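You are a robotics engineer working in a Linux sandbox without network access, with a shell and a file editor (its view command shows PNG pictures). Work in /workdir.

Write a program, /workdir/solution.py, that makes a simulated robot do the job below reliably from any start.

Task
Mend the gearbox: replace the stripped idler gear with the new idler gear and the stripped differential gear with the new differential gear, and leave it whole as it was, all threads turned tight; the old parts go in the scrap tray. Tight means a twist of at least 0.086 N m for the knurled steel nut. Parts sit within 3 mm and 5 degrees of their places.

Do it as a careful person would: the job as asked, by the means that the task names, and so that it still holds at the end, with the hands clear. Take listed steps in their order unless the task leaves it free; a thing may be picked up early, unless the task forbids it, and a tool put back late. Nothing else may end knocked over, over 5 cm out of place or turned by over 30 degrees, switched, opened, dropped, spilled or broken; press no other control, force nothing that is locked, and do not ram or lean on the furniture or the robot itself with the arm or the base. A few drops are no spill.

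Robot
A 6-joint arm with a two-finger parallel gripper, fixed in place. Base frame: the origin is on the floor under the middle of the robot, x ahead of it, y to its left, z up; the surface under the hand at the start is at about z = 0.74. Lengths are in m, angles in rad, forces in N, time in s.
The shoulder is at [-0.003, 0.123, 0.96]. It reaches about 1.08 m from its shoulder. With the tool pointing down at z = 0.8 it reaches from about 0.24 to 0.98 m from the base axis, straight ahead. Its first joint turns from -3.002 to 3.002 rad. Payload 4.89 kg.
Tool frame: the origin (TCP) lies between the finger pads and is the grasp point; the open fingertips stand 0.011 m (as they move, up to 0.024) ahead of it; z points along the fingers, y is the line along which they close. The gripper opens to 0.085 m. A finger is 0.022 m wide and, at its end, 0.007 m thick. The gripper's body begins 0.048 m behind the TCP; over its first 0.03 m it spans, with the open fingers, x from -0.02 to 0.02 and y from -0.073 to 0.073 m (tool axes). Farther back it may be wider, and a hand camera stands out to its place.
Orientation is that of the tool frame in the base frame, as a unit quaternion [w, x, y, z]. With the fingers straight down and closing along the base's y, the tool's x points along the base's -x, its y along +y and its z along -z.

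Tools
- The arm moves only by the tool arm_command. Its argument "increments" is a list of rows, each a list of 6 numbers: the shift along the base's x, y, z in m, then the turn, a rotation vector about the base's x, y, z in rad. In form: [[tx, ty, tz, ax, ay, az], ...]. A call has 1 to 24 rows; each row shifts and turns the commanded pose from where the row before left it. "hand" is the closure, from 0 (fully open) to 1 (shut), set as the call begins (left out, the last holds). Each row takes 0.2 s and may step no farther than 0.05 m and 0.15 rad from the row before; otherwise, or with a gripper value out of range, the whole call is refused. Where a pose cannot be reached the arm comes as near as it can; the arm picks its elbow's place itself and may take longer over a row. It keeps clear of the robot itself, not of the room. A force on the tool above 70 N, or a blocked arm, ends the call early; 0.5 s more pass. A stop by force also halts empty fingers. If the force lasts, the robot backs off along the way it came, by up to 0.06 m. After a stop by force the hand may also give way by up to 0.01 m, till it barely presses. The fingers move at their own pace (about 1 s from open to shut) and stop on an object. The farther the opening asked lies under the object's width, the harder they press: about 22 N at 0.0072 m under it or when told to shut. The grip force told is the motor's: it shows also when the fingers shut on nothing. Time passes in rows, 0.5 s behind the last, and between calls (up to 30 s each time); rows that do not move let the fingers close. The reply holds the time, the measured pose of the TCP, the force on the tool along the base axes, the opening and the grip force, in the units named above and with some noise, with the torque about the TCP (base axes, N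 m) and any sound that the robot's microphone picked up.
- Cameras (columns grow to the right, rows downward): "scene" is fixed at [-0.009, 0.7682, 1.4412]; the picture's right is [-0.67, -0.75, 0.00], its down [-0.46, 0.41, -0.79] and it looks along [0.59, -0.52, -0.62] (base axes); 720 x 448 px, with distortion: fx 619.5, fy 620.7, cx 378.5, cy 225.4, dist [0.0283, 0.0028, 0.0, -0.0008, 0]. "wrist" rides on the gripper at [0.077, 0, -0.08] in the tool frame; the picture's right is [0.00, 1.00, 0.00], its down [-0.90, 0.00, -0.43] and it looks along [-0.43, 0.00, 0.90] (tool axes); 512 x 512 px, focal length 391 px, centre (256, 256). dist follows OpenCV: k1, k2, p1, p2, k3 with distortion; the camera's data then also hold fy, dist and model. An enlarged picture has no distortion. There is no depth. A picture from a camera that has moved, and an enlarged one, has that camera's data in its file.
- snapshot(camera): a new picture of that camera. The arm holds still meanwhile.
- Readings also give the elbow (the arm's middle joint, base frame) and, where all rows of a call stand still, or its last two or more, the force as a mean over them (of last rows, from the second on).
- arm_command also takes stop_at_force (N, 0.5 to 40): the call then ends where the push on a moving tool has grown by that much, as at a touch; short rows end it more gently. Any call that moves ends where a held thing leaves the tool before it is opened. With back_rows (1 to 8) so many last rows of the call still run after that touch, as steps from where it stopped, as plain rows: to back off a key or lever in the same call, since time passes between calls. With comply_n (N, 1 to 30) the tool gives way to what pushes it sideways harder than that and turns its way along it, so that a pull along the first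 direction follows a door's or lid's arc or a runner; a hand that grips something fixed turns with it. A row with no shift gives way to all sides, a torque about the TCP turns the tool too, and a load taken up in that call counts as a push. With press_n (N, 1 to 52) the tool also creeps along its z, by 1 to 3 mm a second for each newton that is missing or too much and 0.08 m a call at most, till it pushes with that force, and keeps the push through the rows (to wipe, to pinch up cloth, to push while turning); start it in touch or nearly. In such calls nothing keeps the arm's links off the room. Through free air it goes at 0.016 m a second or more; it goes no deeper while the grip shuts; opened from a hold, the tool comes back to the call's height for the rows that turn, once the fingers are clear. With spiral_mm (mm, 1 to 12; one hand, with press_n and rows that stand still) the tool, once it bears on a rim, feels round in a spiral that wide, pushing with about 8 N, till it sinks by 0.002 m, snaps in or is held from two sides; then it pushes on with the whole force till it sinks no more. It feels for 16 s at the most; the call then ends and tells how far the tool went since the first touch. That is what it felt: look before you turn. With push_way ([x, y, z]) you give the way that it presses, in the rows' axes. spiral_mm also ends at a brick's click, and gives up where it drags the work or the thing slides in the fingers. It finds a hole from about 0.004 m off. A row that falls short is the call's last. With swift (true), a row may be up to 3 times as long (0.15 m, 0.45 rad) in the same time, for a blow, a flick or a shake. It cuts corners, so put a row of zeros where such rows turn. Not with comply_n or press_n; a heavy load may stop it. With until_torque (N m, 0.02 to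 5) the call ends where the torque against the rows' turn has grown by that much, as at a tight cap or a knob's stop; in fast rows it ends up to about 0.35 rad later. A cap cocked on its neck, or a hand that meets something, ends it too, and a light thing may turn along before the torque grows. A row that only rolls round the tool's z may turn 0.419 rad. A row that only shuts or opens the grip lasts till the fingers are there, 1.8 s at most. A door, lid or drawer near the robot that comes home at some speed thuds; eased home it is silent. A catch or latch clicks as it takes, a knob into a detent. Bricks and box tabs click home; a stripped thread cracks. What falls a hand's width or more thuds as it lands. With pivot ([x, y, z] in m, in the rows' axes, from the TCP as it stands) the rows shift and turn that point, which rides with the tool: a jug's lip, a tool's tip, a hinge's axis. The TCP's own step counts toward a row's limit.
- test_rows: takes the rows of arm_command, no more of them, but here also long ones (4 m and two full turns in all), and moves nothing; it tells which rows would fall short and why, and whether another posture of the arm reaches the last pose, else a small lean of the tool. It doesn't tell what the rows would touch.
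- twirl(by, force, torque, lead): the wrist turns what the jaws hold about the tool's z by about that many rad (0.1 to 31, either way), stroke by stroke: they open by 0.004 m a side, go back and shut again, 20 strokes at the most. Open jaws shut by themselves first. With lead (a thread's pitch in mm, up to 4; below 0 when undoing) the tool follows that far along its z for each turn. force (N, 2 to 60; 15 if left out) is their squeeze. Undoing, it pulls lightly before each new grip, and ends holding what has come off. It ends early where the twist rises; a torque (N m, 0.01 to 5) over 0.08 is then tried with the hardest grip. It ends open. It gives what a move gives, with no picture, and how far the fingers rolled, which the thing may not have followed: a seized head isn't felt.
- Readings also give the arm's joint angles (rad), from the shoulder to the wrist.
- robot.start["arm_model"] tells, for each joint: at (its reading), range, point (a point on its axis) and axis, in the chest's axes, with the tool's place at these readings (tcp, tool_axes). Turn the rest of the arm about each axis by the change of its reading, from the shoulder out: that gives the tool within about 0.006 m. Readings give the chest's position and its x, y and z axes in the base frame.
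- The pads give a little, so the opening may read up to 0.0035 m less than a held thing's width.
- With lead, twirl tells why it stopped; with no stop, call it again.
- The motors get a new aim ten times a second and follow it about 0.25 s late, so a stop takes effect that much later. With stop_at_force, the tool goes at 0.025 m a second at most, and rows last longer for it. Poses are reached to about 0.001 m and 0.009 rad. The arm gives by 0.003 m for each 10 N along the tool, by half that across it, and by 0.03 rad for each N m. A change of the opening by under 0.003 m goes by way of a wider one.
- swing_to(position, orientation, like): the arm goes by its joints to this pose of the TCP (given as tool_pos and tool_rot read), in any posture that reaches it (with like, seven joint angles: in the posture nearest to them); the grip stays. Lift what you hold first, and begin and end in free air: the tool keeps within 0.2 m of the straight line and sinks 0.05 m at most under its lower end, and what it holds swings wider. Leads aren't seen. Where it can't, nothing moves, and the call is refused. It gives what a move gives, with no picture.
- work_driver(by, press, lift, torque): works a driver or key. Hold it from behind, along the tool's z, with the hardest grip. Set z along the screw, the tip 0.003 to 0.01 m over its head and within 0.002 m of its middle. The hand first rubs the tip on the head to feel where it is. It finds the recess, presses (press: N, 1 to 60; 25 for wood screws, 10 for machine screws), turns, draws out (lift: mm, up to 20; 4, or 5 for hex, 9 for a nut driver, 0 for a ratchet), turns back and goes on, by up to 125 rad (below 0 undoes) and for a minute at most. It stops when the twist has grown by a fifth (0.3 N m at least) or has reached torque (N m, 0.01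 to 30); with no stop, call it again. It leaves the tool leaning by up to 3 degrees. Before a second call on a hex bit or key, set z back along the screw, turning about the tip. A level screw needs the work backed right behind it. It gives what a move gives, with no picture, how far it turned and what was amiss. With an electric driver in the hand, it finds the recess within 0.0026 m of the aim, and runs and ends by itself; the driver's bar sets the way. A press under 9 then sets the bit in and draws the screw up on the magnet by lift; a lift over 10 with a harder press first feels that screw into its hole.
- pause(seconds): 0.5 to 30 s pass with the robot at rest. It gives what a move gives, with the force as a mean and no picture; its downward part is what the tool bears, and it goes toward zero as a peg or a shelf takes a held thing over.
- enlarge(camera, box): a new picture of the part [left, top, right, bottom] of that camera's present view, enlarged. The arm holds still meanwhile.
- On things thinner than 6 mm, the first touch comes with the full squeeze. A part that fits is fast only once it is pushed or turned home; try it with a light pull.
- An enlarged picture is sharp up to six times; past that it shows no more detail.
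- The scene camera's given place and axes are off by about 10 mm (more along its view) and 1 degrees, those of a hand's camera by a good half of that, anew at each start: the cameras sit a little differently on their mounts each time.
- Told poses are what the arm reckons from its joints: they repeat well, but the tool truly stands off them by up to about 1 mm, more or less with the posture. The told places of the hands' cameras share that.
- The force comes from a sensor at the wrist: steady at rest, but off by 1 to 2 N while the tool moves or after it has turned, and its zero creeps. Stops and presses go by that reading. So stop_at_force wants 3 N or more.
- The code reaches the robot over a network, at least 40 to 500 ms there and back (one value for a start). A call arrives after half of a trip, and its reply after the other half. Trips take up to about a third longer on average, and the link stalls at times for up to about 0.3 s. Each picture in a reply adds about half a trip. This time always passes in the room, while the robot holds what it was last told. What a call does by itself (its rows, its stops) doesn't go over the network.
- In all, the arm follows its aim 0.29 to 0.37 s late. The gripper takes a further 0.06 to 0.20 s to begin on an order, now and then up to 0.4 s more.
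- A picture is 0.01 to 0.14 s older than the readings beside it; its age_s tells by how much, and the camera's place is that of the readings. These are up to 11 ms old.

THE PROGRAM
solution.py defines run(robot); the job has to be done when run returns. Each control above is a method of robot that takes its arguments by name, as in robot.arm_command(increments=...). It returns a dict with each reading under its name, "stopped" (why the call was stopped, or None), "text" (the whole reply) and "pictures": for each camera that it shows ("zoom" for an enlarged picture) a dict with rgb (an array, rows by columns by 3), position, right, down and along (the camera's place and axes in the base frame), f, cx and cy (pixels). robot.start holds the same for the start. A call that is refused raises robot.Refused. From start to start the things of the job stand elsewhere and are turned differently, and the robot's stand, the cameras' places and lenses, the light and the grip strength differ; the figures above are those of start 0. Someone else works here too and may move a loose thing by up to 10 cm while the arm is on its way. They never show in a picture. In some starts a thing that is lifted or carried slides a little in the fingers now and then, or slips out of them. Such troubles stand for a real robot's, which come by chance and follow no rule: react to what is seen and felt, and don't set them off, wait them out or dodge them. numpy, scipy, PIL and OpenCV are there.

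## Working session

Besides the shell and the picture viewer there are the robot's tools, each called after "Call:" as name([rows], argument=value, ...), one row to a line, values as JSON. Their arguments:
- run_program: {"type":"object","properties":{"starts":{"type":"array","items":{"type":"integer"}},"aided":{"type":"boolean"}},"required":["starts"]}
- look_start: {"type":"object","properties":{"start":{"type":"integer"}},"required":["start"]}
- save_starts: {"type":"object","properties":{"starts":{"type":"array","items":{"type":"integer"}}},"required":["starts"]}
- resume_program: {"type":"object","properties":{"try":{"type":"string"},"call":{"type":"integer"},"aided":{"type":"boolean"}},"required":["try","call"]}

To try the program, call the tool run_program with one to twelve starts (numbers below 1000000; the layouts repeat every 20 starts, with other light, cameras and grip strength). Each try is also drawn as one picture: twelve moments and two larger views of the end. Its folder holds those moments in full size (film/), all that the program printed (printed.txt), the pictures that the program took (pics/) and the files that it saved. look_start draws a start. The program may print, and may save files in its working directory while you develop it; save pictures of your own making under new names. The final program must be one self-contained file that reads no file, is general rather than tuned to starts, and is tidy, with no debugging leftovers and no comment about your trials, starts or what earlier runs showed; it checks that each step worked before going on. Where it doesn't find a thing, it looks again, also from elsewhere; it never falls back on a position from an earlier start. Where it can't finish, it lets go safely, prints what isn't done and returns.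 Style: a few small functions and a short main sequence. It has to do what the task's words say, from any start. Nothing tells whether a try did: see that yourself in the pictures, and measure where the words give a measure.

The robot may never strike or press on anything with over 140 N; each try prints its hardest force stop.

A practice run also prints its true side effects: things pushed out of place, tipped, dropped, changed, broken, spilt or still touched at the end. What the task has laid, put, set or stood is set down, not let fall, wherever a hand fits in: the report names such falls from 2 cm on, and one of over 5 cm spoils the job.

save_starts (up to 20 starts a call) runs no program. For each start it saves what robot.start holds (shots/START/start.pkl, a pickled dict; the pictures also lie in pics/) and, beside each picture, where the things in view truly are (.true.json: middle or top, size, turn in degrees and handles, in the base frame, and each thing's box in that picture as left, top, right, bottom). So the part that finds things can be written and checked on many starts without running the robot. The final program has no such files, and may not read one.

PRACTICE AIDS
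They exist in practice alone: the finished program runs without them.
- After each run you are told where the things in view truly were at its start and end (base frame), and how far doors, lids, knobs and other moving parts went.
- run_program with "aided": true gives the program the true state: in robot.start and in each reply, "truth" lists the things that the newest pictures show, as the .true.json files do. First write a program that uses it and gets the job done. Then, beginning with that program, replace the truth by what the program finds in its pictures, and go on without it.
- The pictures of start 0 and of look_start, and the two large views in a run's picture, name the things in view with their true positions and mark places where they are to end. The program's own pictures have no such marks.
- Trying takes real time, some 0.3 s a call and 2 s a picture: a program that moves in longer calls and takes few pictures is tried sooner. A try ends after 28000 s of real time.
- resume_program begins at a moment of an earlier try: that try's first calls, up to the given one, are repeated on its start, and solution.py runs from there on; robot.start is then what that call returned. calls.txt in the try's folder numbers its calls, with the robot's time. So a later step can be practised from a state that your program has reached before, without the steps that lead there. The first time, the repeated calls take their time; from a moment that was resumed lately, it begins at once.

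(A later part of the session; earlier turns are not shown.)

View /workdir/v/a.jpg

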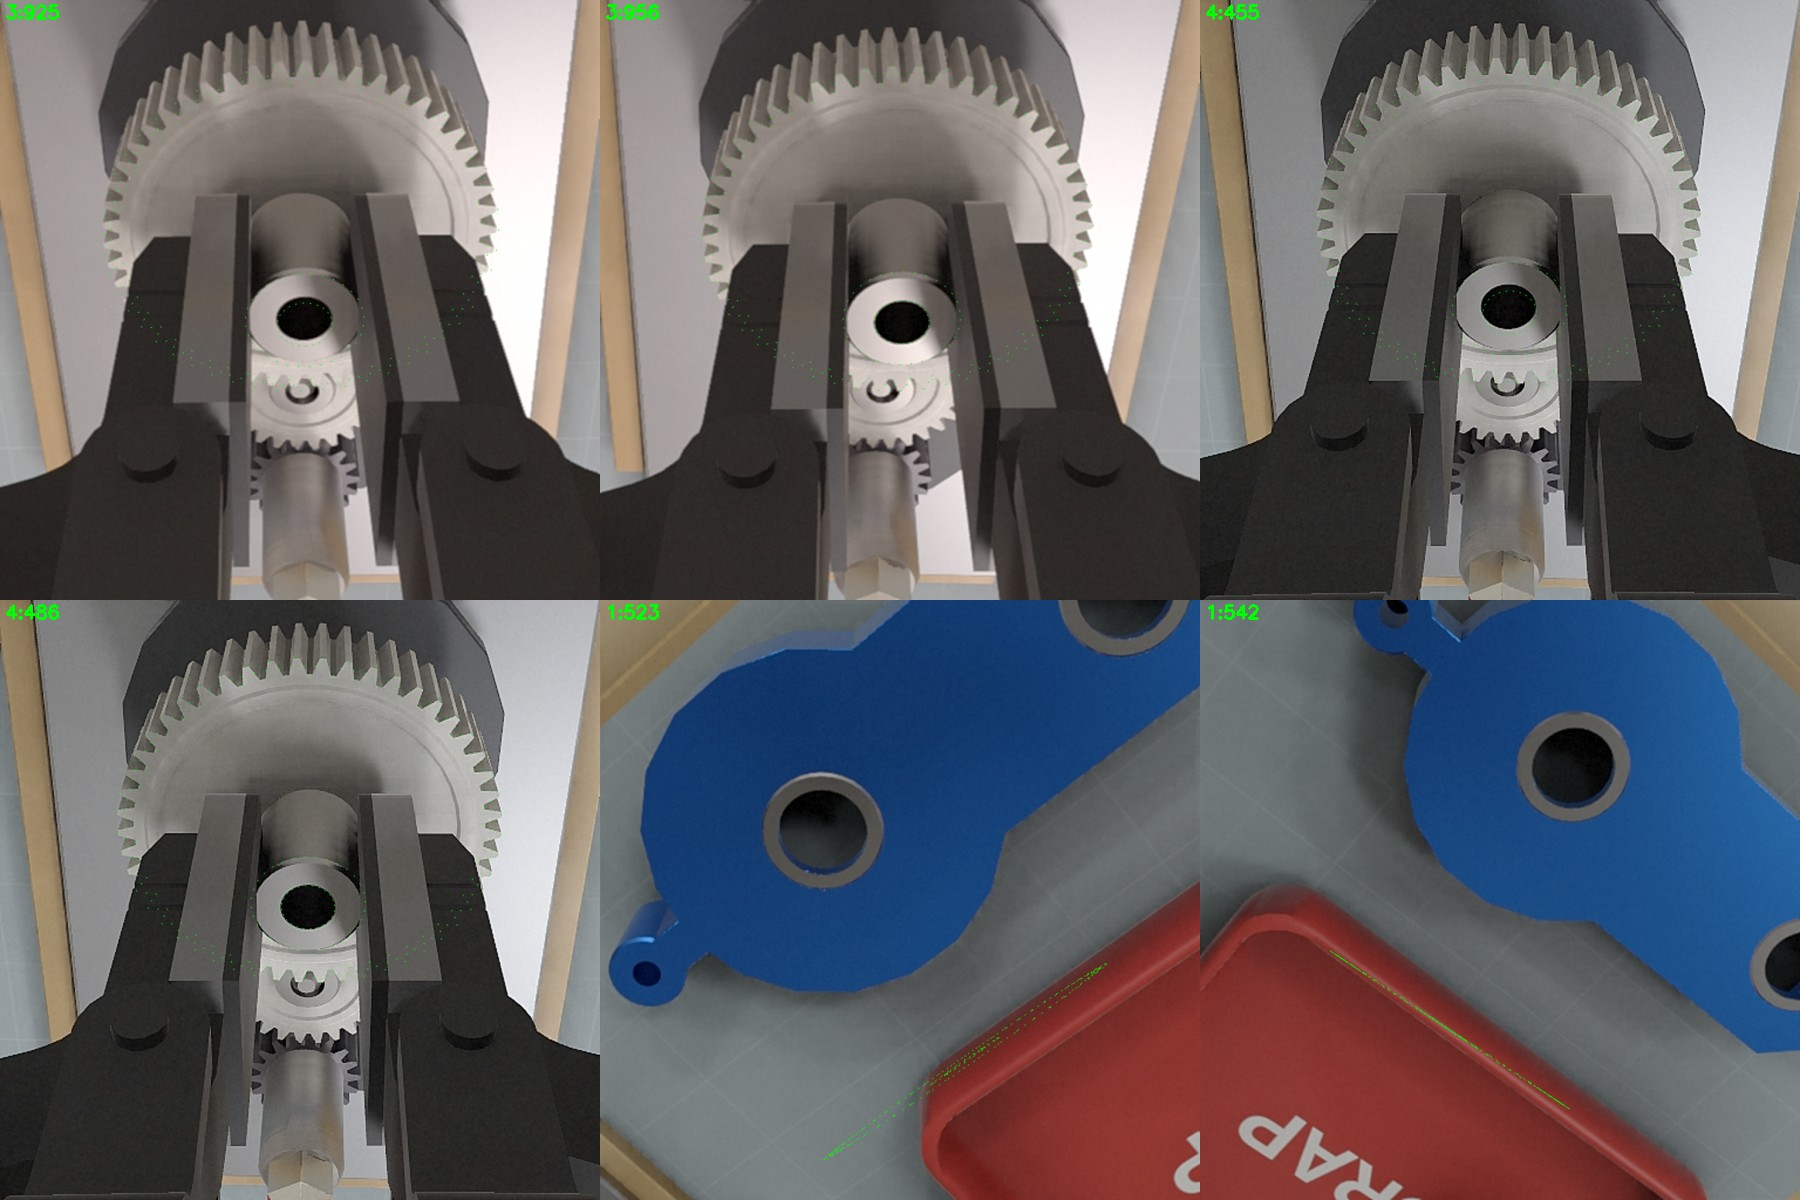

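```bash
cd /workdir && cat build.sh && wc -l src/*.py && cat src/a_head.py src/b_models.py
```

```text
#!/bin/bash
cd /workdir; cat src/[a-z]_*.py > core.py
if [ "$1" = final ]; then cp core.py solution.py; elif [ "$1" = dev ]; then cat core.py devwrap.py $2 > solution.py; fi
   74 src/a_head.py
  203 src/b_models.py
  260 src/c_vision.py
  117 src/d_arm.py
  189 src/e_bench.py
  232 src/f_work.py
  103 src/g_job.py
 1178 total
"""Mend the gearbox: strip it, scrap the two worn gears, fit the new ones and build it up again.

Things are found by fitting their known edges to pictures. Poses are 4x4 matrices in the base frame.
A part's origin is the middle of its top. The case's origin is on the board, midway between the cover's
studs, with y toward the shaft. The hand's frame is the tool's, turned so that its z points up.
"""
from dataclasses import dataclass, replace

import cv2
import numpy as np
from numpy.linalg import inv, norm
from scipy.optimize import least_squares
from scipy.spatial.transform import Rotation as Rot

MM = 0.001
TURN = 2 * np.pi
ACROSS = np.pi / 2  # the hand's yaw on the case at which the fingers close across it


class Trouble(Exception):
    """A step did not work."""


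# ---------------------------------------------------------------- geometry

def pose_of(shift=(0, 0, 0), turn=(0, 0, 0)):
    """One pose, or many, from shifts and rotation vectors."""
    shift, turn = np.broadcast_arrays(np.asarray(shift, float), np.asarray(turn, float))
    pose = np.zeros(shift.shape[:-1] + (4, 4))
    pose[..., :3, :3], pose[..., :3, 3], pose[..., 3, 3] = Rot.from_rotvec(turn.copy()).as_matrix(), shift, 1
    return pose


def upright(place=(0, 0, 0), yaw=0.):
    return pose_of(place, np.multiply.outer(yaw, (0, 0, 1)))


def raised(pose, by):
    return upright((0, 0, by)) @ pose


def at_height(pose, z):
    return raised(pose, z - pose[2, 3])


def carry(pose, points):
    """Points of a frame in its parent's frame; many poses give many sets of points."""
    shift = pose[..., None, :3, 3] if pose.ndim > 2 else pose[:3, 3]
    return np.asarray(points) @ np.swapaxes(pose[..., :3, :3], -1, -2) + shift


def yaw_of(pose):
    return np.arctan2(pose[..., 1, 0] - pose[..., 0, 1], pose[..., 0, 0] + pose[..., 1, 1])


def lean_of(pose):
    return np.arccos(np.clip(pose[2, 2], -1, 1))


def bearing(pose):
    return np.arctan2(pose[..., 1, 3], pose[..., 0, 3])


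def wrap(angle, period=TURN):
    return (angle + period / 2) % period - period / 2


def grid(*axes):
    return np.stack(np.meshgrid(*axes, indexing="ij"), -1).reshape(-1, len(axes))


def span(extent, step):
    return np.arange(-round(extent / step), round(extent / step) + 1) * step

# ---------------------------------------------------------------- what the things look like (sizes in mm)

# How the inside of an edge differs from its outside, as weights on red, green and blue.
BRIGHT, DARK, BLUE, WARM, ANY = (.33, .33, .33), (-.33, -.33, -.33), (-.4, 0, .6), (.6, 0, -.4), (0, 0, 0)


def edge(corners, z, inside, step=3.):
    """Samples along a line that has the inside on its left.

    Each holds a point, the line's direction, the inside's colour and the side that it is seen from (0: any).
    """
    corners, rows = np.array(corners, float), []
    for a, b in zip(corners, corners[1:]):
        count = max(1, round(norm(b - a) / step))
        rows += [[*(a + (b - a) * (i + .5) / count) * MM, z * MM, *(b - a) / norm(b - a), 0, *inside, 0, 0, 0]
                 for i in range(count)]
    return np.array(rows)


def circle(radius, angles, x=0, y=0):
    return np.c_[x - radius * np.sin(angles), y + radius * np.cos(angles)]


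def ring(radius, z, inside, x=0, y=0, count=16):
    corners = circle(radius / np.cos(np.pi / count), np.linspace(0, TURN, count + 1), x, y)
    return edge(corners, z, inside, step=99)


def teeth(count, module, z, inside):
    pitch, radius = TURN / count, count * module / 2
    radii = np.resize(radius + module * np.array([-1.15, 1.05, 1.05, -1.15]), 4 * count + 1)
    angles = (np.arange(count + 1)[:, None] + [-.39, -.16, .16, .39]).ravel()[:4 * count + 1] * pitch
    return edge(circle(radii, angles), z, inside)


def sides(half_x, half_y, y, z, inside, long_x, long_y):
    """The straight middle pieces of a rectangle's four sides."""
    lines = [[(half_x, -long_y), (half_x, long_y)], [(long_x, half_y), (-long_x, half_y)]]
    return np.vstack([edge(np.multiply(line, sign) + (0, y), z, inside, 5) for line in lines for sign in (1, -1)])


def shifted(shape, y, z):
    return shape + np.r_[0, y * MM, z * MM, np.zeros(9)]


def facing(shape, pose):
    """A flat piece of a shape, moved to that pose; it is seen from its upper side only."""
    return np.c_[carry(pose, shape[:, :3]), shape[:, 3:6] @ pose[:3, :3].T, shape[:, 6:9],
                 np.tile(pose[:3, 2], (len(shape), 1))]


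@dataclass(eq=False)
class Kind:
    """A sort of part in one of the ways that it can lie."""
    core: np.ndarray  # edges that look much the same however it leans
    outline: np.ndarray  # what tells it from afar
    detail: np.ndarray  # the other edges
    face: np.ndarray  # points that show its colour
    pitch: float  # the spin after which it looks the same; 0 if it is round
    height: float
    discs: tuple  # its footprint: (y, radius) of each disc
    width: float  # between the pads
    depth: float  # how far below its top the fingertips reach
    grip_y: float = 0.
    turns: tuple = tuple(np.arange(36) * TURN / 36)  # the hand's yaws on it that give a grip
    stances: tuple = (np.eye(4),)  # the ways that it may be turned, as far as they look different from afar
    axis: tuple = (0, 0, 1)  # where its proper top faces
    slant: float = 0.  # the hand's slant on it that serves to tip it over
    upsets: tuple = ()  # the other ways that it can lie

    @property
    def shape(self):
        return np.vstack([self.core, self.detail])

    @property
    def spins(self):
        """Small turns among which one brings its teeth into line."""
        return span(.12, .024) if self.pitch else np.zeros(1)


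def overturned(kind, core, rise, **changes):
    """A part that lies upside down; the wide face that is now on top is so much higher than when upright."""
    outline = shifted(kind.outline, 0, rise)
    outline[:, 2] = np.minimum(outline[:, 2], 0)
    return replace(kind, core=core, outline=outline, detail=shifted(kind.detail, 0, rise),
                   face=shifted(kind.face, 0, rise), axis=(0, 0, -1), **changes)


def on_side(top, bottom, radius, length):
    """A round part that lies on its ribbed side, from the edges of its two faces."""
    middle, half = upright((0, 0, -radius * MM)), length / 2
    faces = [facing(face, middle @ pose_of((sign * half * MM, 0, 0), (0, sign * TURN / 4, 0)))
             for face, sign in ((top, -1), (bottom, 1))]
    ends = np.vstack([edge([(x, -1), (x, 1)], radius, ANY) for x in (-half, half)])
    ribbed = np.vstack([ends, edge([(-half, 0), (half, 0)], radius, ANY, half)])
    fine, coarse = (np.vstack([facing(strip, middle @ pose_of(turn=(angle, 0, 0))) for angle in angles])
                    for strip, angles in ((ribbed, span(1.8, .14)), (ends, span(1.05, .35))))
    outline = np.vstack([coarse, *[edge([(-half, y), (half, y)], -radius, ANY) for y in (-radius, radius)]])
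    return Kind(fine, outline, np.vstack(faces), ring(half / 2, 0, ANY), TURN, 2 * radius * MM, ((0, radius),),
                2 * radius * MM, (radius + 4) * MM, turns=(0, np.pi), axis=(-1, 0, 0),
                stances=tuple(upright(yaw=np.arange(12) * TURN / 24)))


HOLES = np.vstack([ring(3.6, -1.8, DARK, x, y) for x, y in circle(16.9, np.arange(6) * TURN / 6)])
HEXAGON = edge(circle(6.3, np.arange(7) * TURN / 6), 0, DARK, 1.6)
BEARINGS = [np.vstack([ring(10.42, 0, WARM, y=y, count=24), ring(7.35, .8, DARK, y=y)]) for y in (-24, 38)]
RIM = edge([(-12, 54), (-20, 46), *circle(31, np.radians(np.arange(40, 321, 20)), y=-24), (20, 46), (12, 54),
            (-12, 54)], 0, BLUE)
NUT_TOP, NUT_BOTTOM = (np.vstack([ring(8.55, 0, ANY, count=48), ring(hole, 0, ANY)]) for hole in (2.3, 2.75))
IDLER_HUB = np.vstack([ring(5.48, -.7, ANY, count=24), ring(2.75, 0, ANY, count=24)])
DIFF_HUB = np.vstack([ring(6.97, -.55, ANY, count=32), ring(3.23, 0, ANY, count=24)])
IDLER_BUSH, DIFF_BUSH = (np.vstack([ring(radius, 0, ANY, count=24) for radius in radii])
                         for radii in ((4.87, 3.25), (6.3, 3.75)))

NUT = Kind(NUT_TOP, NUT_TOP[::2], NUT_TOP[:0], ring(6, 0, ANY), 0, 12 * MM, ((0, 9),), 18 * MM, 10 * MM)
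SPUR = Kind(np.vstack([HEXAGON, ring(25.5, -1.8, WARM, count=24)]),
            np.vstack([ring(26.4, -1.8, WARM, count=32), ring(5.8, 0, DARK)]),
            np.vstack([HOLES, teeth(66, .8, -1.95, WARM)]), ring(22, -1.8, ANY),
            TURN / 6, 10 * MM, ((0, 27),), 53 * MM, 8.5 * MM)
COVER = Kind(np.vstack([RIM[::2], *[b[:24:2] for b in BEARINGS]]), RIM[::2],
             np.vstack([RIM[1::2], *BEARINGS, ring(2.3, 0, DARK, y=-66), ring(2.3, 0, DARK, y=66)]), ring(11, 0, ANY),
             TURN, 18 * MM, ((-66, 7), (-24, 31), (10, 22), (38, 22), (66, 7)), 40 * MM, 15 * MM, 14 * MM,
             (ACROSS, -ACROSS), tuple(upright(yaw=np.arange(48) * TURN / 48)))
IDLER = Kind(IDLER_HUB, np.vstack([ring(13.6, -2, BRIGHT, count=24), ring(4, 0, DARK)]), teeth(28, 1, -2, ANY),
             ring(9, -2, ANY), TURN / 28, 14 * MM, ((0, 15),), 27 * MM, 11 * MM)
DIFF = Kind(DIFF_HUB, np.vstack([ring(24.6, -16, BRIGHT, count=32), ring(4, 0, DARK, count=8)]),
            teeth(50, 1, -16, ANY), ring(18, -16, ANY), TURN / 50, 28 * MM, ((0, 26),), 14 * MM, 13 * MM)

NUT.upsets = (overturned(NUT, NUT_BOTTOM, 0, slant=-.3),
              on_side(*(np.vstack([NUT_TOP[:48], hole]) for hole in (ring(2.3, 0, DARK), ring(2.75, 0, BRIGHT))), 9, 12))
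SPUR.upsets = (overturned(SPUR, np.vstack([HEXAGON, ring(25.5, 0, WARM, count=24)]), 1.8, slant=-.65),)
IDLER.upsets = (overturned(IDLER, IDLER_BUSH, 2, slant=-.45), on_side(shifted(IDLER_HUB, 0, 2), IDLER_BUSH, 14, 12))
ON_HUB = (np.eye(4), *upright(yaw=np.arange(16) * TURN / 16) @ pose_of(turn=(0, .72, 0)))
DIFF.upsets = (overturned(DIFF, DIFF_BUSH, 16, slant=-.75, width=50 * MM, stances=ON_HUB),
               on_side(shifted(DIFF_HUB, 0, 16), DIFF_BUSH, 25, 12))

CASE = np.vstack([sides(44.8, 84.8, 2, 7, ANY, 40, 80),
                  *[ring(3.1, 8, DARK, x, y) for x in (-36, 36) for y in (-74, 78)]])
STOPS = sides(51.6, 91.6, 2, 4.7, WARM, 28, 56)
WHOLE = np.vstack([CASE, STOPS, shifted(RIM[RIM[:, 1] < .01], 0, 32), shifted(BEARINGS[0][:24], 0, 32),
                   shifted(DIFF_HUB, -24, 42), shifted(HOLES, 38, 56), shifted(NUT_TOP, 38, 68),
                   shifted(NUT_TOP, -66, 44)])

TABLE_Z, BOARD_THICK, TRAY_FLOOR, BOX_TOP = .74, 9 * MM, 4 * MM, 68 * MM
# Blocks that stand in the way, in the frame of the case or the tray: x, y, half sizes and top.
BOARD, LEAFLET = (25, -3, 115, 300, 0), (290, 50, 100, 300, 250)
CASE_BLOCKS = (BOARD, LEAFLET, (0, 2, 52, 92, 9), (0, 0, 31, 75, 14), (0, -66, 2, 2, 43), (0, 66, 2, 2, 43),
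               (0, -24, 3, 3, 27), (0, 15, 3, 3, 27), (0, 38, 10, 10, 26), (0, 38, 7, 7, 67))
TRAY_BLOCKS = ((0, 0, 55, 65, 4), (-53, 0, 3, 65, 22), (53, 0, 3, 65, 22), (0, -63, 55, 3, 22), (0, 63, 55, 3, 22))
# Points that cover the hand above its fingers: the palm, the camera, the flange and the wrist.
HAND = MM * np.vstack([grid(span(20, 20), span(70, 14), [48]), grid([-95, -65], span(25, 25), [70, 100]),
                       grid(span(40, 20), span(30, 15), np.arange(80, 170, 20)),
                       grid(span(60, 20), span(60, 20), np.arange(190, 310, 20))])
FINGER = MM * grid([-13, 13], [40, 70], [-13, 35])  # the corners of an open finger
# Ranges of (red - blue) / (red + blue), counted from that of the grey board.
STEEL, WHITE, BROWN, ORANGE, NAVY = (-.1, .35), (-.05, .15), (.15, .55), (.3, 2), (-2, -.25)


@dataclass(eq=False)
class Part:
    name: str
    proper: Kind
    tint: tuple
    seat: np.ndarray  # its place, in the case's frame
    pin_top: float  # the height on the case of what it is slid over
    mounted: bool = False  # known to sit in its place; a nut is then tight
    pose: np.ndarray = None  # where it was last known to be
    fallen: bool = False  # it may now lie any way up, and on top of things

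    def __post_init__(self):
        self.kind = self.proper  # how it lay when last seen

    @property
    def kinds(self):
        return (self.proper, *self.proper.upsets) if self.fallen and not self.mounted else (self.kind,)


def make_part(name, kind, tint, y, top, pin_top):
    return Part(name, kind, tint, upright((0, y * MM, top * MM)), pin_top * MM, mounted=True)


def footprint(kind, spare=0.):
    """Points that cover a part's top, and so much to spare round it."""
    points = grid(span(.06, 4 * MM), span(.1, 4 * MM), [0])
    return points[np.any([norm(points - (0, y * MM, 0), axis=1) <= radius * MM + spare
                          for y, radius in kind.discs], axis=0)]


def finger_points(kind, spare=0.):
    """Points that cover the fingers' ends, in the hand's frame, as they close on such a part."""
    y = np.linspace(kind.width / 2, kind.width / 2 + 18 * MM + spare, 7)
    return grid(np.linspace(-1, 1, 7) * (11 * MM + spare), np.r_[-y, y], [-fingertips(kind.width)])


def grip_poses(kind, turns, slants):
    """The hand's poses on a part, turned about it and slanted about the line along which the fingers close."""
    sine = np.abs(np.sin(slants))
    inset = 3 * MM / np.maximum(sine, 3 / 11)  # from the finger's lower corner to the part's middle
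    pads = upright(np.c_[0 * sine, kind.grip_y + 0 * sine, inset * sine - kind.depth], turns)
    return (pads @ pose_of(turn=np.outer(slants, (0, 1, 0)))
            @ upright(np.outer(np.sign(slants) * (inset - 11 * MM), (1, 0, 0)) + (0, 0, fingertips(kind.width))))
```

```bash
cd /workdir && cat src/c_vision.py src/d_arm.py
```

```text
# ---------------------------------------------------------------- fitting shapes to pictures

GOOD_FIT, FAIR_FIT = .4, .28


class View:
    """A picture and its camera, whose told place is corrected by the mount's error (shift and turn)."""

    def __init__(self, picture, mount=np.zeros(6), grey=0.):
        self.rgb, self.grey = picture["rgb"].astype(np.float32), grey
        self.focal, self.centre = picture["f"], np.array([picture["cx"], picture["cy"]]) - .5
        axes = Rot.from_matrix(np.c_[picture["right"], picture["down"], picture["along"]])
        self.told, self.mount, self.blurred = pose_of(picture["position"], axes.as_rotvec()), mount, {}

    def project(self, points, mount=None):
        mount = self.mount if mount is None else mount
        local = carry(inv(self.told @ pose_of(mount[:3], mount[3:])), points)
        return local[..., :2] / np.maximum(local[..., 2:], MM) * self.focal + self.centre

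    def scale(self, point):
        return self.focal / norm(point - self.told[:3, 3])

    def inside(self, pixels):
        return np.all((pixels > 4) & (pixels < np.array(self.rgb.shape[1::-1]) - 5), -1)

    def beside(self, things, points):
        """Those of the points that none of the things, each given by points, hides."""
        mask = np.zeros(self.rgb.shape[:2], np.uint8)
        for thing in things:
            cv2.fillConvexPoly(mask, cv2.convexHull(self.project(thing).astype(np.int32)), 1)
        columns, rows = self.project(points).astype(int).T
        return points[mask[rows, columns] == 0]

    def sample(self, pixels, blur=.7):
        blur = round(max(blur, .7), 1)
        if blur not in self.blurred:
            self.blurred[blur] = cv2.GaussianBlur(self.rgb, (0, 0), blur)
        flat = np.zeros((pixels.size // 1024 + 1, 512, 2), np.float32)
        flat.ravel()[:pixels.size] = pixels.ravel()
        values = cv2.remap(self.blurred[blur], flat, None, cv2.INTER_LINEAR, borderMode=cv2.BORDER_REPLICATE)
        return values.reshape(-1, 3)[:pixels.size // 2].reshape(pixels.shape[:-1] + (3,))

    def tint(self, points):
        colour = self.sample(self.project(points), 1.5)
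        return (colour[..., 0] - colour[..., 2]) / (colour[..., 0] + colour[..., 2] + 10) - self.grey

    def trace(self, shape, pose):
        """The pixels of a shape's samples, outside the picture if they face away, and the outward normals there."""
        pixels = self.project(carry(pose, shape[:, :3]))
        along = self.project(carry(pose, shape[:, :3] + 1e-4 * shape[:, 3:6])) - pixels
        if shape[:, 9:].any():
            pixels[((carry(inv(pose), self.told[None, :3, 3]) - shape[:, :3]) * shape[:, 9:]).sum(-1) < 0] = -99
        return pixels, along[..., ::-1] * (-1, 1) / (norm(along, axis=-1, keepdims=True) + 1e-9)

    def contrast(self, shape, pixels, normals, width):
        """The change of colour, of the expected kind, across each sample and along it."""
        out, side = normals * width, normals[..., ::-1] * (-width, width)
        inner, outer, left, right = (self.sample(pixels + step, .7 * width) for step in (-out, out, side, -side))
        level, colour = (inner + outer).mean(-1) + 20, shape[:, 6:9]
        across, along = (np.where(colour.any(-1), (change * colour).sum(-1), np.sqrt((change ** 2).mean(-1))) / level
                         for change in (inner - outer, left - right))
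        return across, np.abs(along)


def match(views, shape, poses, width):
    """For each pose, how much of the shape's edges the views show there (up to 1), give or take width."""
    scores, batch = [[]], 100000 // len(shape)
    for first in range(0, len(poses), batch):
        some, total = poses[first:first + batch], 0
        for view in views:
            pixels, normals = view.trace(shape, some)
            across, along = view.contrast(shape, pixels, normals, max(1, width * view.scale(poses[:, :3, 3].mean(0))))
            seen = view.inside(pixels)
            value = seen * (across - along) / (np.abs(across) + along + .03)
            total = total + value.sum(-1) / np.maximum(seen.sum(-1), .7 * len(shape))
        scores.append(total / len(views))
    return np.concatenate(scores)


def search(views, shape, pose, width, x=(0,), y=(0,), z=(0,), rx=(0,), ry=(0,), rz=(0,)):
    """The best match among these changes to a pose, or to several; they are in the pose's own axes."""
    steps = grid(x, y, z, rx, ry, rz)
    changes = pose_of(steps[:, :3], steps[:, 3:] * (1, 1, 0)) @ upright(yaw=steps[:, 5])
    poses = (pose[..., None, :, :] @ changes).reshape(-1, 4, 4)
    return poses[match(views, shape, poses, width).argmax()]


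def nearest_edges(view, shape, pose, reach):
    """For each sample the pixel of the nearest fitting edge, its normal, its strength and a tolerance."""
    pixels, normals = view.trace(shape, pose)
    reach = max(1.5, reach * view.scale(pose[:3, 3]))
    offsets = span(1.5 * reach, .15 * reach)
    across, along = view.contrast(shape, pixels + offsets[:, None, None] * normals, normals, max(1, reach / 4))
    value = np.maximum(across - along, 0)[1:-1] * (across[1:-1] >= across[:-2]) * (across[1:-1] > across[2:])
    value = value / (value + .05) * np.exp(-.5 * (offsets[1:-1, None] / reach) ** 2)
    best, each = value.argmax(0), np.arange(len(shape))
    before, top, after = (across[best + k, each] for k in range(3))
    fraction = np.clip(.5 * (before - after) / np.minimum(before - 2 * top + after, -1e-6), -.5, .5)
    found = pixels + (offsets[best + 1] + fraction * .15 * reach)[:, None] * normals
    return found, normals, value[best, each] * view.inside(pixels), np.full(len(shape), reach / 2.5)


def refine(views, shape, pose, spread, reaches=(1, .6, .4, .4), mount_spread=np.zeros(6)):
    """Fit the pose, within its spread, to the nearest edges; also the views' mount if that has a spread."""
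    spread, change, mount = np.r_[spread, mount_spread], np.zeros(12), views[0].mount
    free = np.flatnonzero(spread)

    def misfit(c):
        points = carry(pose @ pose_of(c[:3], c[3:6]), shape[:, :3])
        return ((np.concatenate([view.project(points, mount + c[6:]) for view in views]) - found) * normals).sum(-1)

    for reach in reaches:
        edges = [nearest_edges(view, shape, pose @ pose_of(change[:3], change[3:6]), reach * MM) for view in views]
        found, normals, strength, tolerance = map(np.concatenate, zip(*edges))
        slope = (np.array([misfit(change + 1e-5 * np.eye(12)[i]) for i in free]) - misfit(change)) / 1e-5
        for _ in range(4):
            error = misfit(change)
            weighted = slope * strength / (1 + (error / tolerance) ** 2) ** 2 / (1 + tolerance ** 2)
            change[free] -= np.linalg.solve(weighted @ slope.T + np.diag(spread[free] ** -2.),
                                            weighted @ error + change[free] / spread[free] ** 2)
        for view in views:
            view.mount = mount + change[6:]
    pose = pose @ pose_of(change[:3], change[3:6])
    return pose, match(views, shape, pose[None], .3 * MM)[0]


def peaks(poses, scores, least, apart, count):
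    """The best few poses that lie apart from each other."""
    found, scores = [], scores.copy()
    while len(found) < count and len(scores) and scores.max() > least:
        found.append(poses[scores.argmax()])
        scores[norm(poses[:, :3, 3] - found[-1][:3, 3], axis=1) < apart] = -1
    return found


def floor_in_view(view, z, step):
    """Points of the level plane at this height that the picture shows."""
    origin, axis = view.told[:3, 3], view.told[:3, 2]
    distance = (z - origin[2]) / min(axis[2], -.3)
    points = grid(span(.8 * distance, step), span(.8 * distance, step), [0]) + origin + distance * axis
    points[:, 2] = z
    return points[view.inside(view.project(points))]


def tinted(view, points, face, tint):
    """Which of the points have that tint round them."""
    value = np.median(view.tint(points[:, None] + face[::2, :3]), -1)
    return (value > tint[0]) & (value < tint[1])


def stood(points, kind):
    """A pose at each point for each stance of that kind of part."""
    return (upright(points)[:, None] @ np.array(kind.stances)).reshape(-1, 4, 4)


def coarseness(kind):
    """How far off a part's outline may be and still match."""
    return MM * (4 if kind is COVER else 1.4 if kind.discs[0][1] < 10 else 2.5)


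def spot_gearbox(view):
    """Likely poses of the whole gearbox: a blue disc and an orange one of the right sizes, side by side."""
    points = floor_in_view(view, TABLE_Z + BOARD_THICK + 32 * MM, 4 * MM)
    poses = stood(points[tinted(view, points, ring(20, 0, ANY), NAVY)], COVER) @ upright((0, 24 * MM, -32 * MM))
    poses = poses[tinted(view, carry(poses, [(0, 38 * MM, 56 * MM)])[:, 0], SPUR.face, ORANGE)]
    shape = np.vstack([shifted(RIM[RIM[:, 1] < .01], 0, 32), shifted(SPUR.outline[:32], 38, 56), STOPS[::2]])
    return peaks(poses, match([view], shape, poses, 3 * MM), .1, .03, 3)


def spot_part(view, kind, tint, points):
    """Poses of such a part with its top at these points, and how well the picture bears each out."""
    poses = stood(points[tinted(view, points, kind.face, tint)], kind)
    return poses, match([view], kind.outline, poses, coarseness(kind))


def fit_standing(views, kind, start):
    near = span(12 * MM, 1.2 * MM)
    pose = search(views, kind.core, start, 1.2 * MM, near, near, span(12 * MM, 2 * MM))
    pose, _ = refine(views, kind.core, pose, (.003, .003, .003, .01, .01, .1), (1.5, 1, .6))
    for leans in ((0,), span(.6, .05)):
        start = search(views, kind.shape[::2], pose, .5 * MM, rx=leans, ry=leans, rz=kind.spins)
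        start = search(views, kind.shape, start, .5 * MM, rz=span(min(kind.pitch / 2, .55), .01))
        yield refine(views, kind.shape, start, (.002, .002, .002, .1, .1, .1 * bool(kind.pitch)))


def fit_lying(views, kind, start):
    wide, near = span(8 * MM, MM), span(MM, .5 * MM)
    for turn in np.arange(4) * TURN / 4:
        pose = search(views, kind.shape[::3], start, .8 * MM, wide, wide, 2 * wide, rz=turn + span(.13, .13))
        pose = search(views, kind.shape, pose, .4 * MM, near, near, 2 * near, rz=span(.12, .04))
        pose, score = refine(views, kind.shape, pose, (.002, .002, .002, 0, .05, .1))
        yield search(views, kind.detail, pose, .3 * MM, rz=(0, np.pi)), 1.7 * score  # ribs match less than edges


def fit_part(views, kind, tint, guess):
    """Such a part's pose near the guess, leaning or not, and how well it matches."""
    start, wide = upright(guess[:3, 3], yaw_of(guess)), span(12 * MM, 2 * MM)
    if len(kind.stances) > 1 and kind is not COVER:
        start = search(views, kind.outline, stood(carry(start, grid(wide, wide, wide[::2])), kind), coarseness(kind))
    fits = (fit_lying if kind.axis[0] else fit_standing)(views, kind, start)
    pose, score = max(fits, key=lambda fit: fit[1])
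    shade = np.median([view.tint(carry(pose, kind.face[:, :3])) for view in views])
    return pose, score * (tint[0] < shade < tint[1])


def fit_any(views, kinds, tint, foot):
    """The likeliest of the ways that a part may lie over that spot: its kind, its pose and how well it matches."""
    fits = []
    for kind in kinds:
        pose, score = fit_part(views, kind, tint, raised(foot, kind.height))
        fits.append((kind, pose, score))
        if score > GOOD_FIT:
            foot = raised(pose, -kind.height)
    return max(fits, key=lambda fit: fit[2])


def spot_tray(view, floor):
    """The tray's pose if the picture shows all of it, else None."""
    step = 2 * MM
    points = floor_in_view(view, floor + 20 * MM, step)
    red, green, blue = view.sample(view.project(points), 1.5).T
    points = points[(red > 1.8 * green + 5) & (green < 1.4 * blue + 5)]
    if len(points) < 1500:
        return None
    points = points[norm(points - np.median(points, 0), axis=1) < .095]
    (x, y), (a, b), degrees = cv2.minAreaRect(points[:, :2].astype(np.float32))
    whole = .1 < min(a, b) < .125 and .12 < max(a, b) < .145
    return upright((x, y, floor), np.radians(degrees) + (a > b) * TURN / 4) if whole else None


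def fit_mount(views, case):
    """From views of the whole gearbox: its pose and how well it matches. Sets the views' mount."""
    points, pixels = WHOLE[::8, :3], []
    for view in views:
        near = span(30 * MM, 2.5 * MM)
        pose = search([view], WHOLE[::3], case, 2.5 * MM, near, near, span(12 * MM, 6 * MM), rz=span(.08, .04))
        pose, _ = refine([view], WHOLE, pose, (.005,) * 3 + (.02,) * 3, (3, 2, 1.5, 1, .6))
        pixels.append(view.project(carry(pose, points)))

    def placed(change):
        return case @ upright((change[6], change[7], 0), change[8])

    def misfit(change):
        seen = [view.project(carry(placed(change), points), change[:6]) for view in views]
        return np.r_[.1 * np.ravel(np.subtract(seen, pixels)), change[:6] / .01]

    change = least_squares(misfit, np.zeros(9), x_scale=MM, loss="soft_l1", f_scale=.2).x
    for view in views:
        view.mount = change[:6]
    return refine(views, WHOLE, placed(change), (.003, .003, 0, 0, 0, .02), (1.5, 1, .6, .4), np.full(6, .005))


def fit_held(view, kind, hand, load):
    """A held part's pose, about as it was gripped, and how well it matches."""
    starts = hand @ upright(grid([0], span(1.2 * MM, .4 * MM), [0])) @ load
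    pose = search([view], kind.shape, starts, .5 * MM, rz=kind.spins)
    return refine([view], kind.shape, pose, (.0002, .0002, .0004, *[.02 if kind.pitch else .005] * 3))



# ---------------------------------------------------------------- the arm

OPEN, SHUT = .085, 0.
LEAD = .7 * MM  # a nut's rise for each turn
STILL = [0.] * 6
GAPS = np.array([0, 8.8, 17.2, 25.2, 34.4, 42.4, 51.2, 68.5, 85.3]) * MM
CLOSURES = [1, .9, .8, .7, .6, .5, .4, .2, 0]
TIPS = np.array([24.4, 24.5, 24.6, 24.3, 23.6, 22.7, 21.2, 17.3, 11.3]) * MM


def fingertips(gap):
    """How far the fingertips reach below the hand's origin."""
    return np.interp(gap, GAPS, TIPS)


def rows_along(path):
    turns = Rot.from_matrix(path[1:, :3, :3] @ path[:-1, :3, :3].transpose(0, 2, 1)).as_rotvec()
    return np.c_[np.diff(path[:, :3, 3], axis=0), turns]


class Arm:
    def __init__(self, robot):
        self.robot, self.reading = robot, robot.start
        self.aim = self.pose

    @property
    def pose(self):
        turn = Rot.from_quat(np.roll(self.reading["tool_rot"], -1)) * Rot.from_rotvec((0, np.pi, 0))
        return pose_of(self.reading["tool_pos"], turn.as_rotvec())

    @property
    def gap(self):
        return self.reading["finger_gap"]

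    def middle_yaw(self, pose):
        """The hand's yaw at that place with the wrist in the middle of its range."""
        return self.reading["joint angles"][0] + wrap(bearing(pose) - bearing(self.pose))

    def unwound(self, pose):
        return self.middle_yaw(pose) + wrap(yaw_of(pose) - self.middle_yaw(pose))

    def between(self, start, target, count):
        """Evenly spaced poses from the start to the target, both included."""
        ends = [np.r_[pose[:3, 3], self.unwound(pose),
                      Rot.from_matrix((upright(yaw=-yaw_of(pose)) @ pose)[:3, :3]).as_rotvec()]
                for pose in (start, target)]
        way = np.linspace(*ends, count + 1)
        return upright(way[:, :3], way[:, 3]) @ pose_of(turn=way[:, 4:])

    def reaches(self, *targets):
        """Whether the arm can go straight to each target in turn."""
        rows = np.vstack([rows_along(self.between(*leg, 6)) for leg in zip((self.aim,) + targets, targets)])
        return "fall short" not in self.robot.test_rows(increments=rows.tolist())["text"]

    def command(self, rows, gap=None, **options):
        """Run the rows; False if the call was stopped."""
        if gap is not None:
            options["hand"] = float(np.interp(gap, GAPS, CLOSURES))
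        self.reading = self.robot.arm_command(increments=np.array(rows, float).tolist(), **options)
        short = "out of reach" in self.reading["text"]
        if short or self.reading["stopped"]:
            self.aim = self.pose
        if short:
            raise Trouble("the arm does not reach that far")
        return not self.reading["stopped"]

    def move(self, target, gap=None, step=.04, **options):
        """Go straight to the target; False if something stopped the hand on the way."""
        shift, turn = 20 * norm(rows_along(self.between(self.aim, target, 20)).reshape(-1, 2, 3), axis=2).max(0)
        rows = np.vstack([rows_along(self.between(self.aim, target, 1 + int(max(shift / step, turn / .14)))), STILL])
        if not all(self.command(some, gap, **options) for some in np.array_split(rows, 1 + (len(rows) - 1) // 24)):
            return False
        self.aim = target
        return True

    def go(self, target, gap=None, **options):
        if not self.move(target, gap, **options):
            raise Trouble(f"the hand was stopped: {self.reading['stopped']}")

    def line_up(self, target):
        """Come down to the target in two guarded legs, each of which makes good the error of the last."""
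        for height in (5 * MM, 0):
            self.aim = self.pose
            self.go(raised(target, height), step=5 * MM, stop_at_force=6)

    def feel(self, z, force=4):
        """Move slowly up or down to that height; True if the hand met something first."""
        return not self.move(at_height(self.aim, z), step=2 * MM, stop_at_force=force)

    def set_gap(self, gap):
        self.command([STILL], gap)

    def roll(self, yaw, gap, rise=0., step=.41, **options):
        """Set the fingers, then turn the wrist alone; False if the call was stopped."""
        turn = yaw - self.unwound(self.aim)
        count = 1 + int(abs(turn) / step)
        self.aim = raised(self.aim, rise) @ upright(yaw=turn)
        return self.command([STILL, [0, 0, rise, 0, 0, 0]] + [[0, 0, 0, 0, 0, turn / count]] * count, gap, **options)

    def twirl(self, yaw, torque):
        """From that yaw, give the nut between the fingers one tightening stroke; True if its twist rose so high."""
        self.roll(yaw, NUT.width + 7 * MM)
        self.reading = self.robot.twirl(by=.9, force=60, torque=torque, lead=LEAD / MM)
        self.aim = self.pose
        return "torque asked" in (self.reading["stopped"] or "")

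    def swing(self, target):
        """Go round the robot to the target, high above the things on the table."""
        level = max(self.aim[2, 3], TABLE_Z + .34)
        self.go(at_height(self.aim, level), OPEN)
        turn = bearing(target) - bearing(self.aim)
        ahead = upright(yaw=-turn) @ at_height(target, level)
        count = 1 + int(abs(turn) / .4)
        for share, pose in zip(np.linspace(0, 1, count + 1)[1:], self.between(self.aim, ahead, count)[1:]):
            self.go(upright(yaw=share * turn) @ pose)
```

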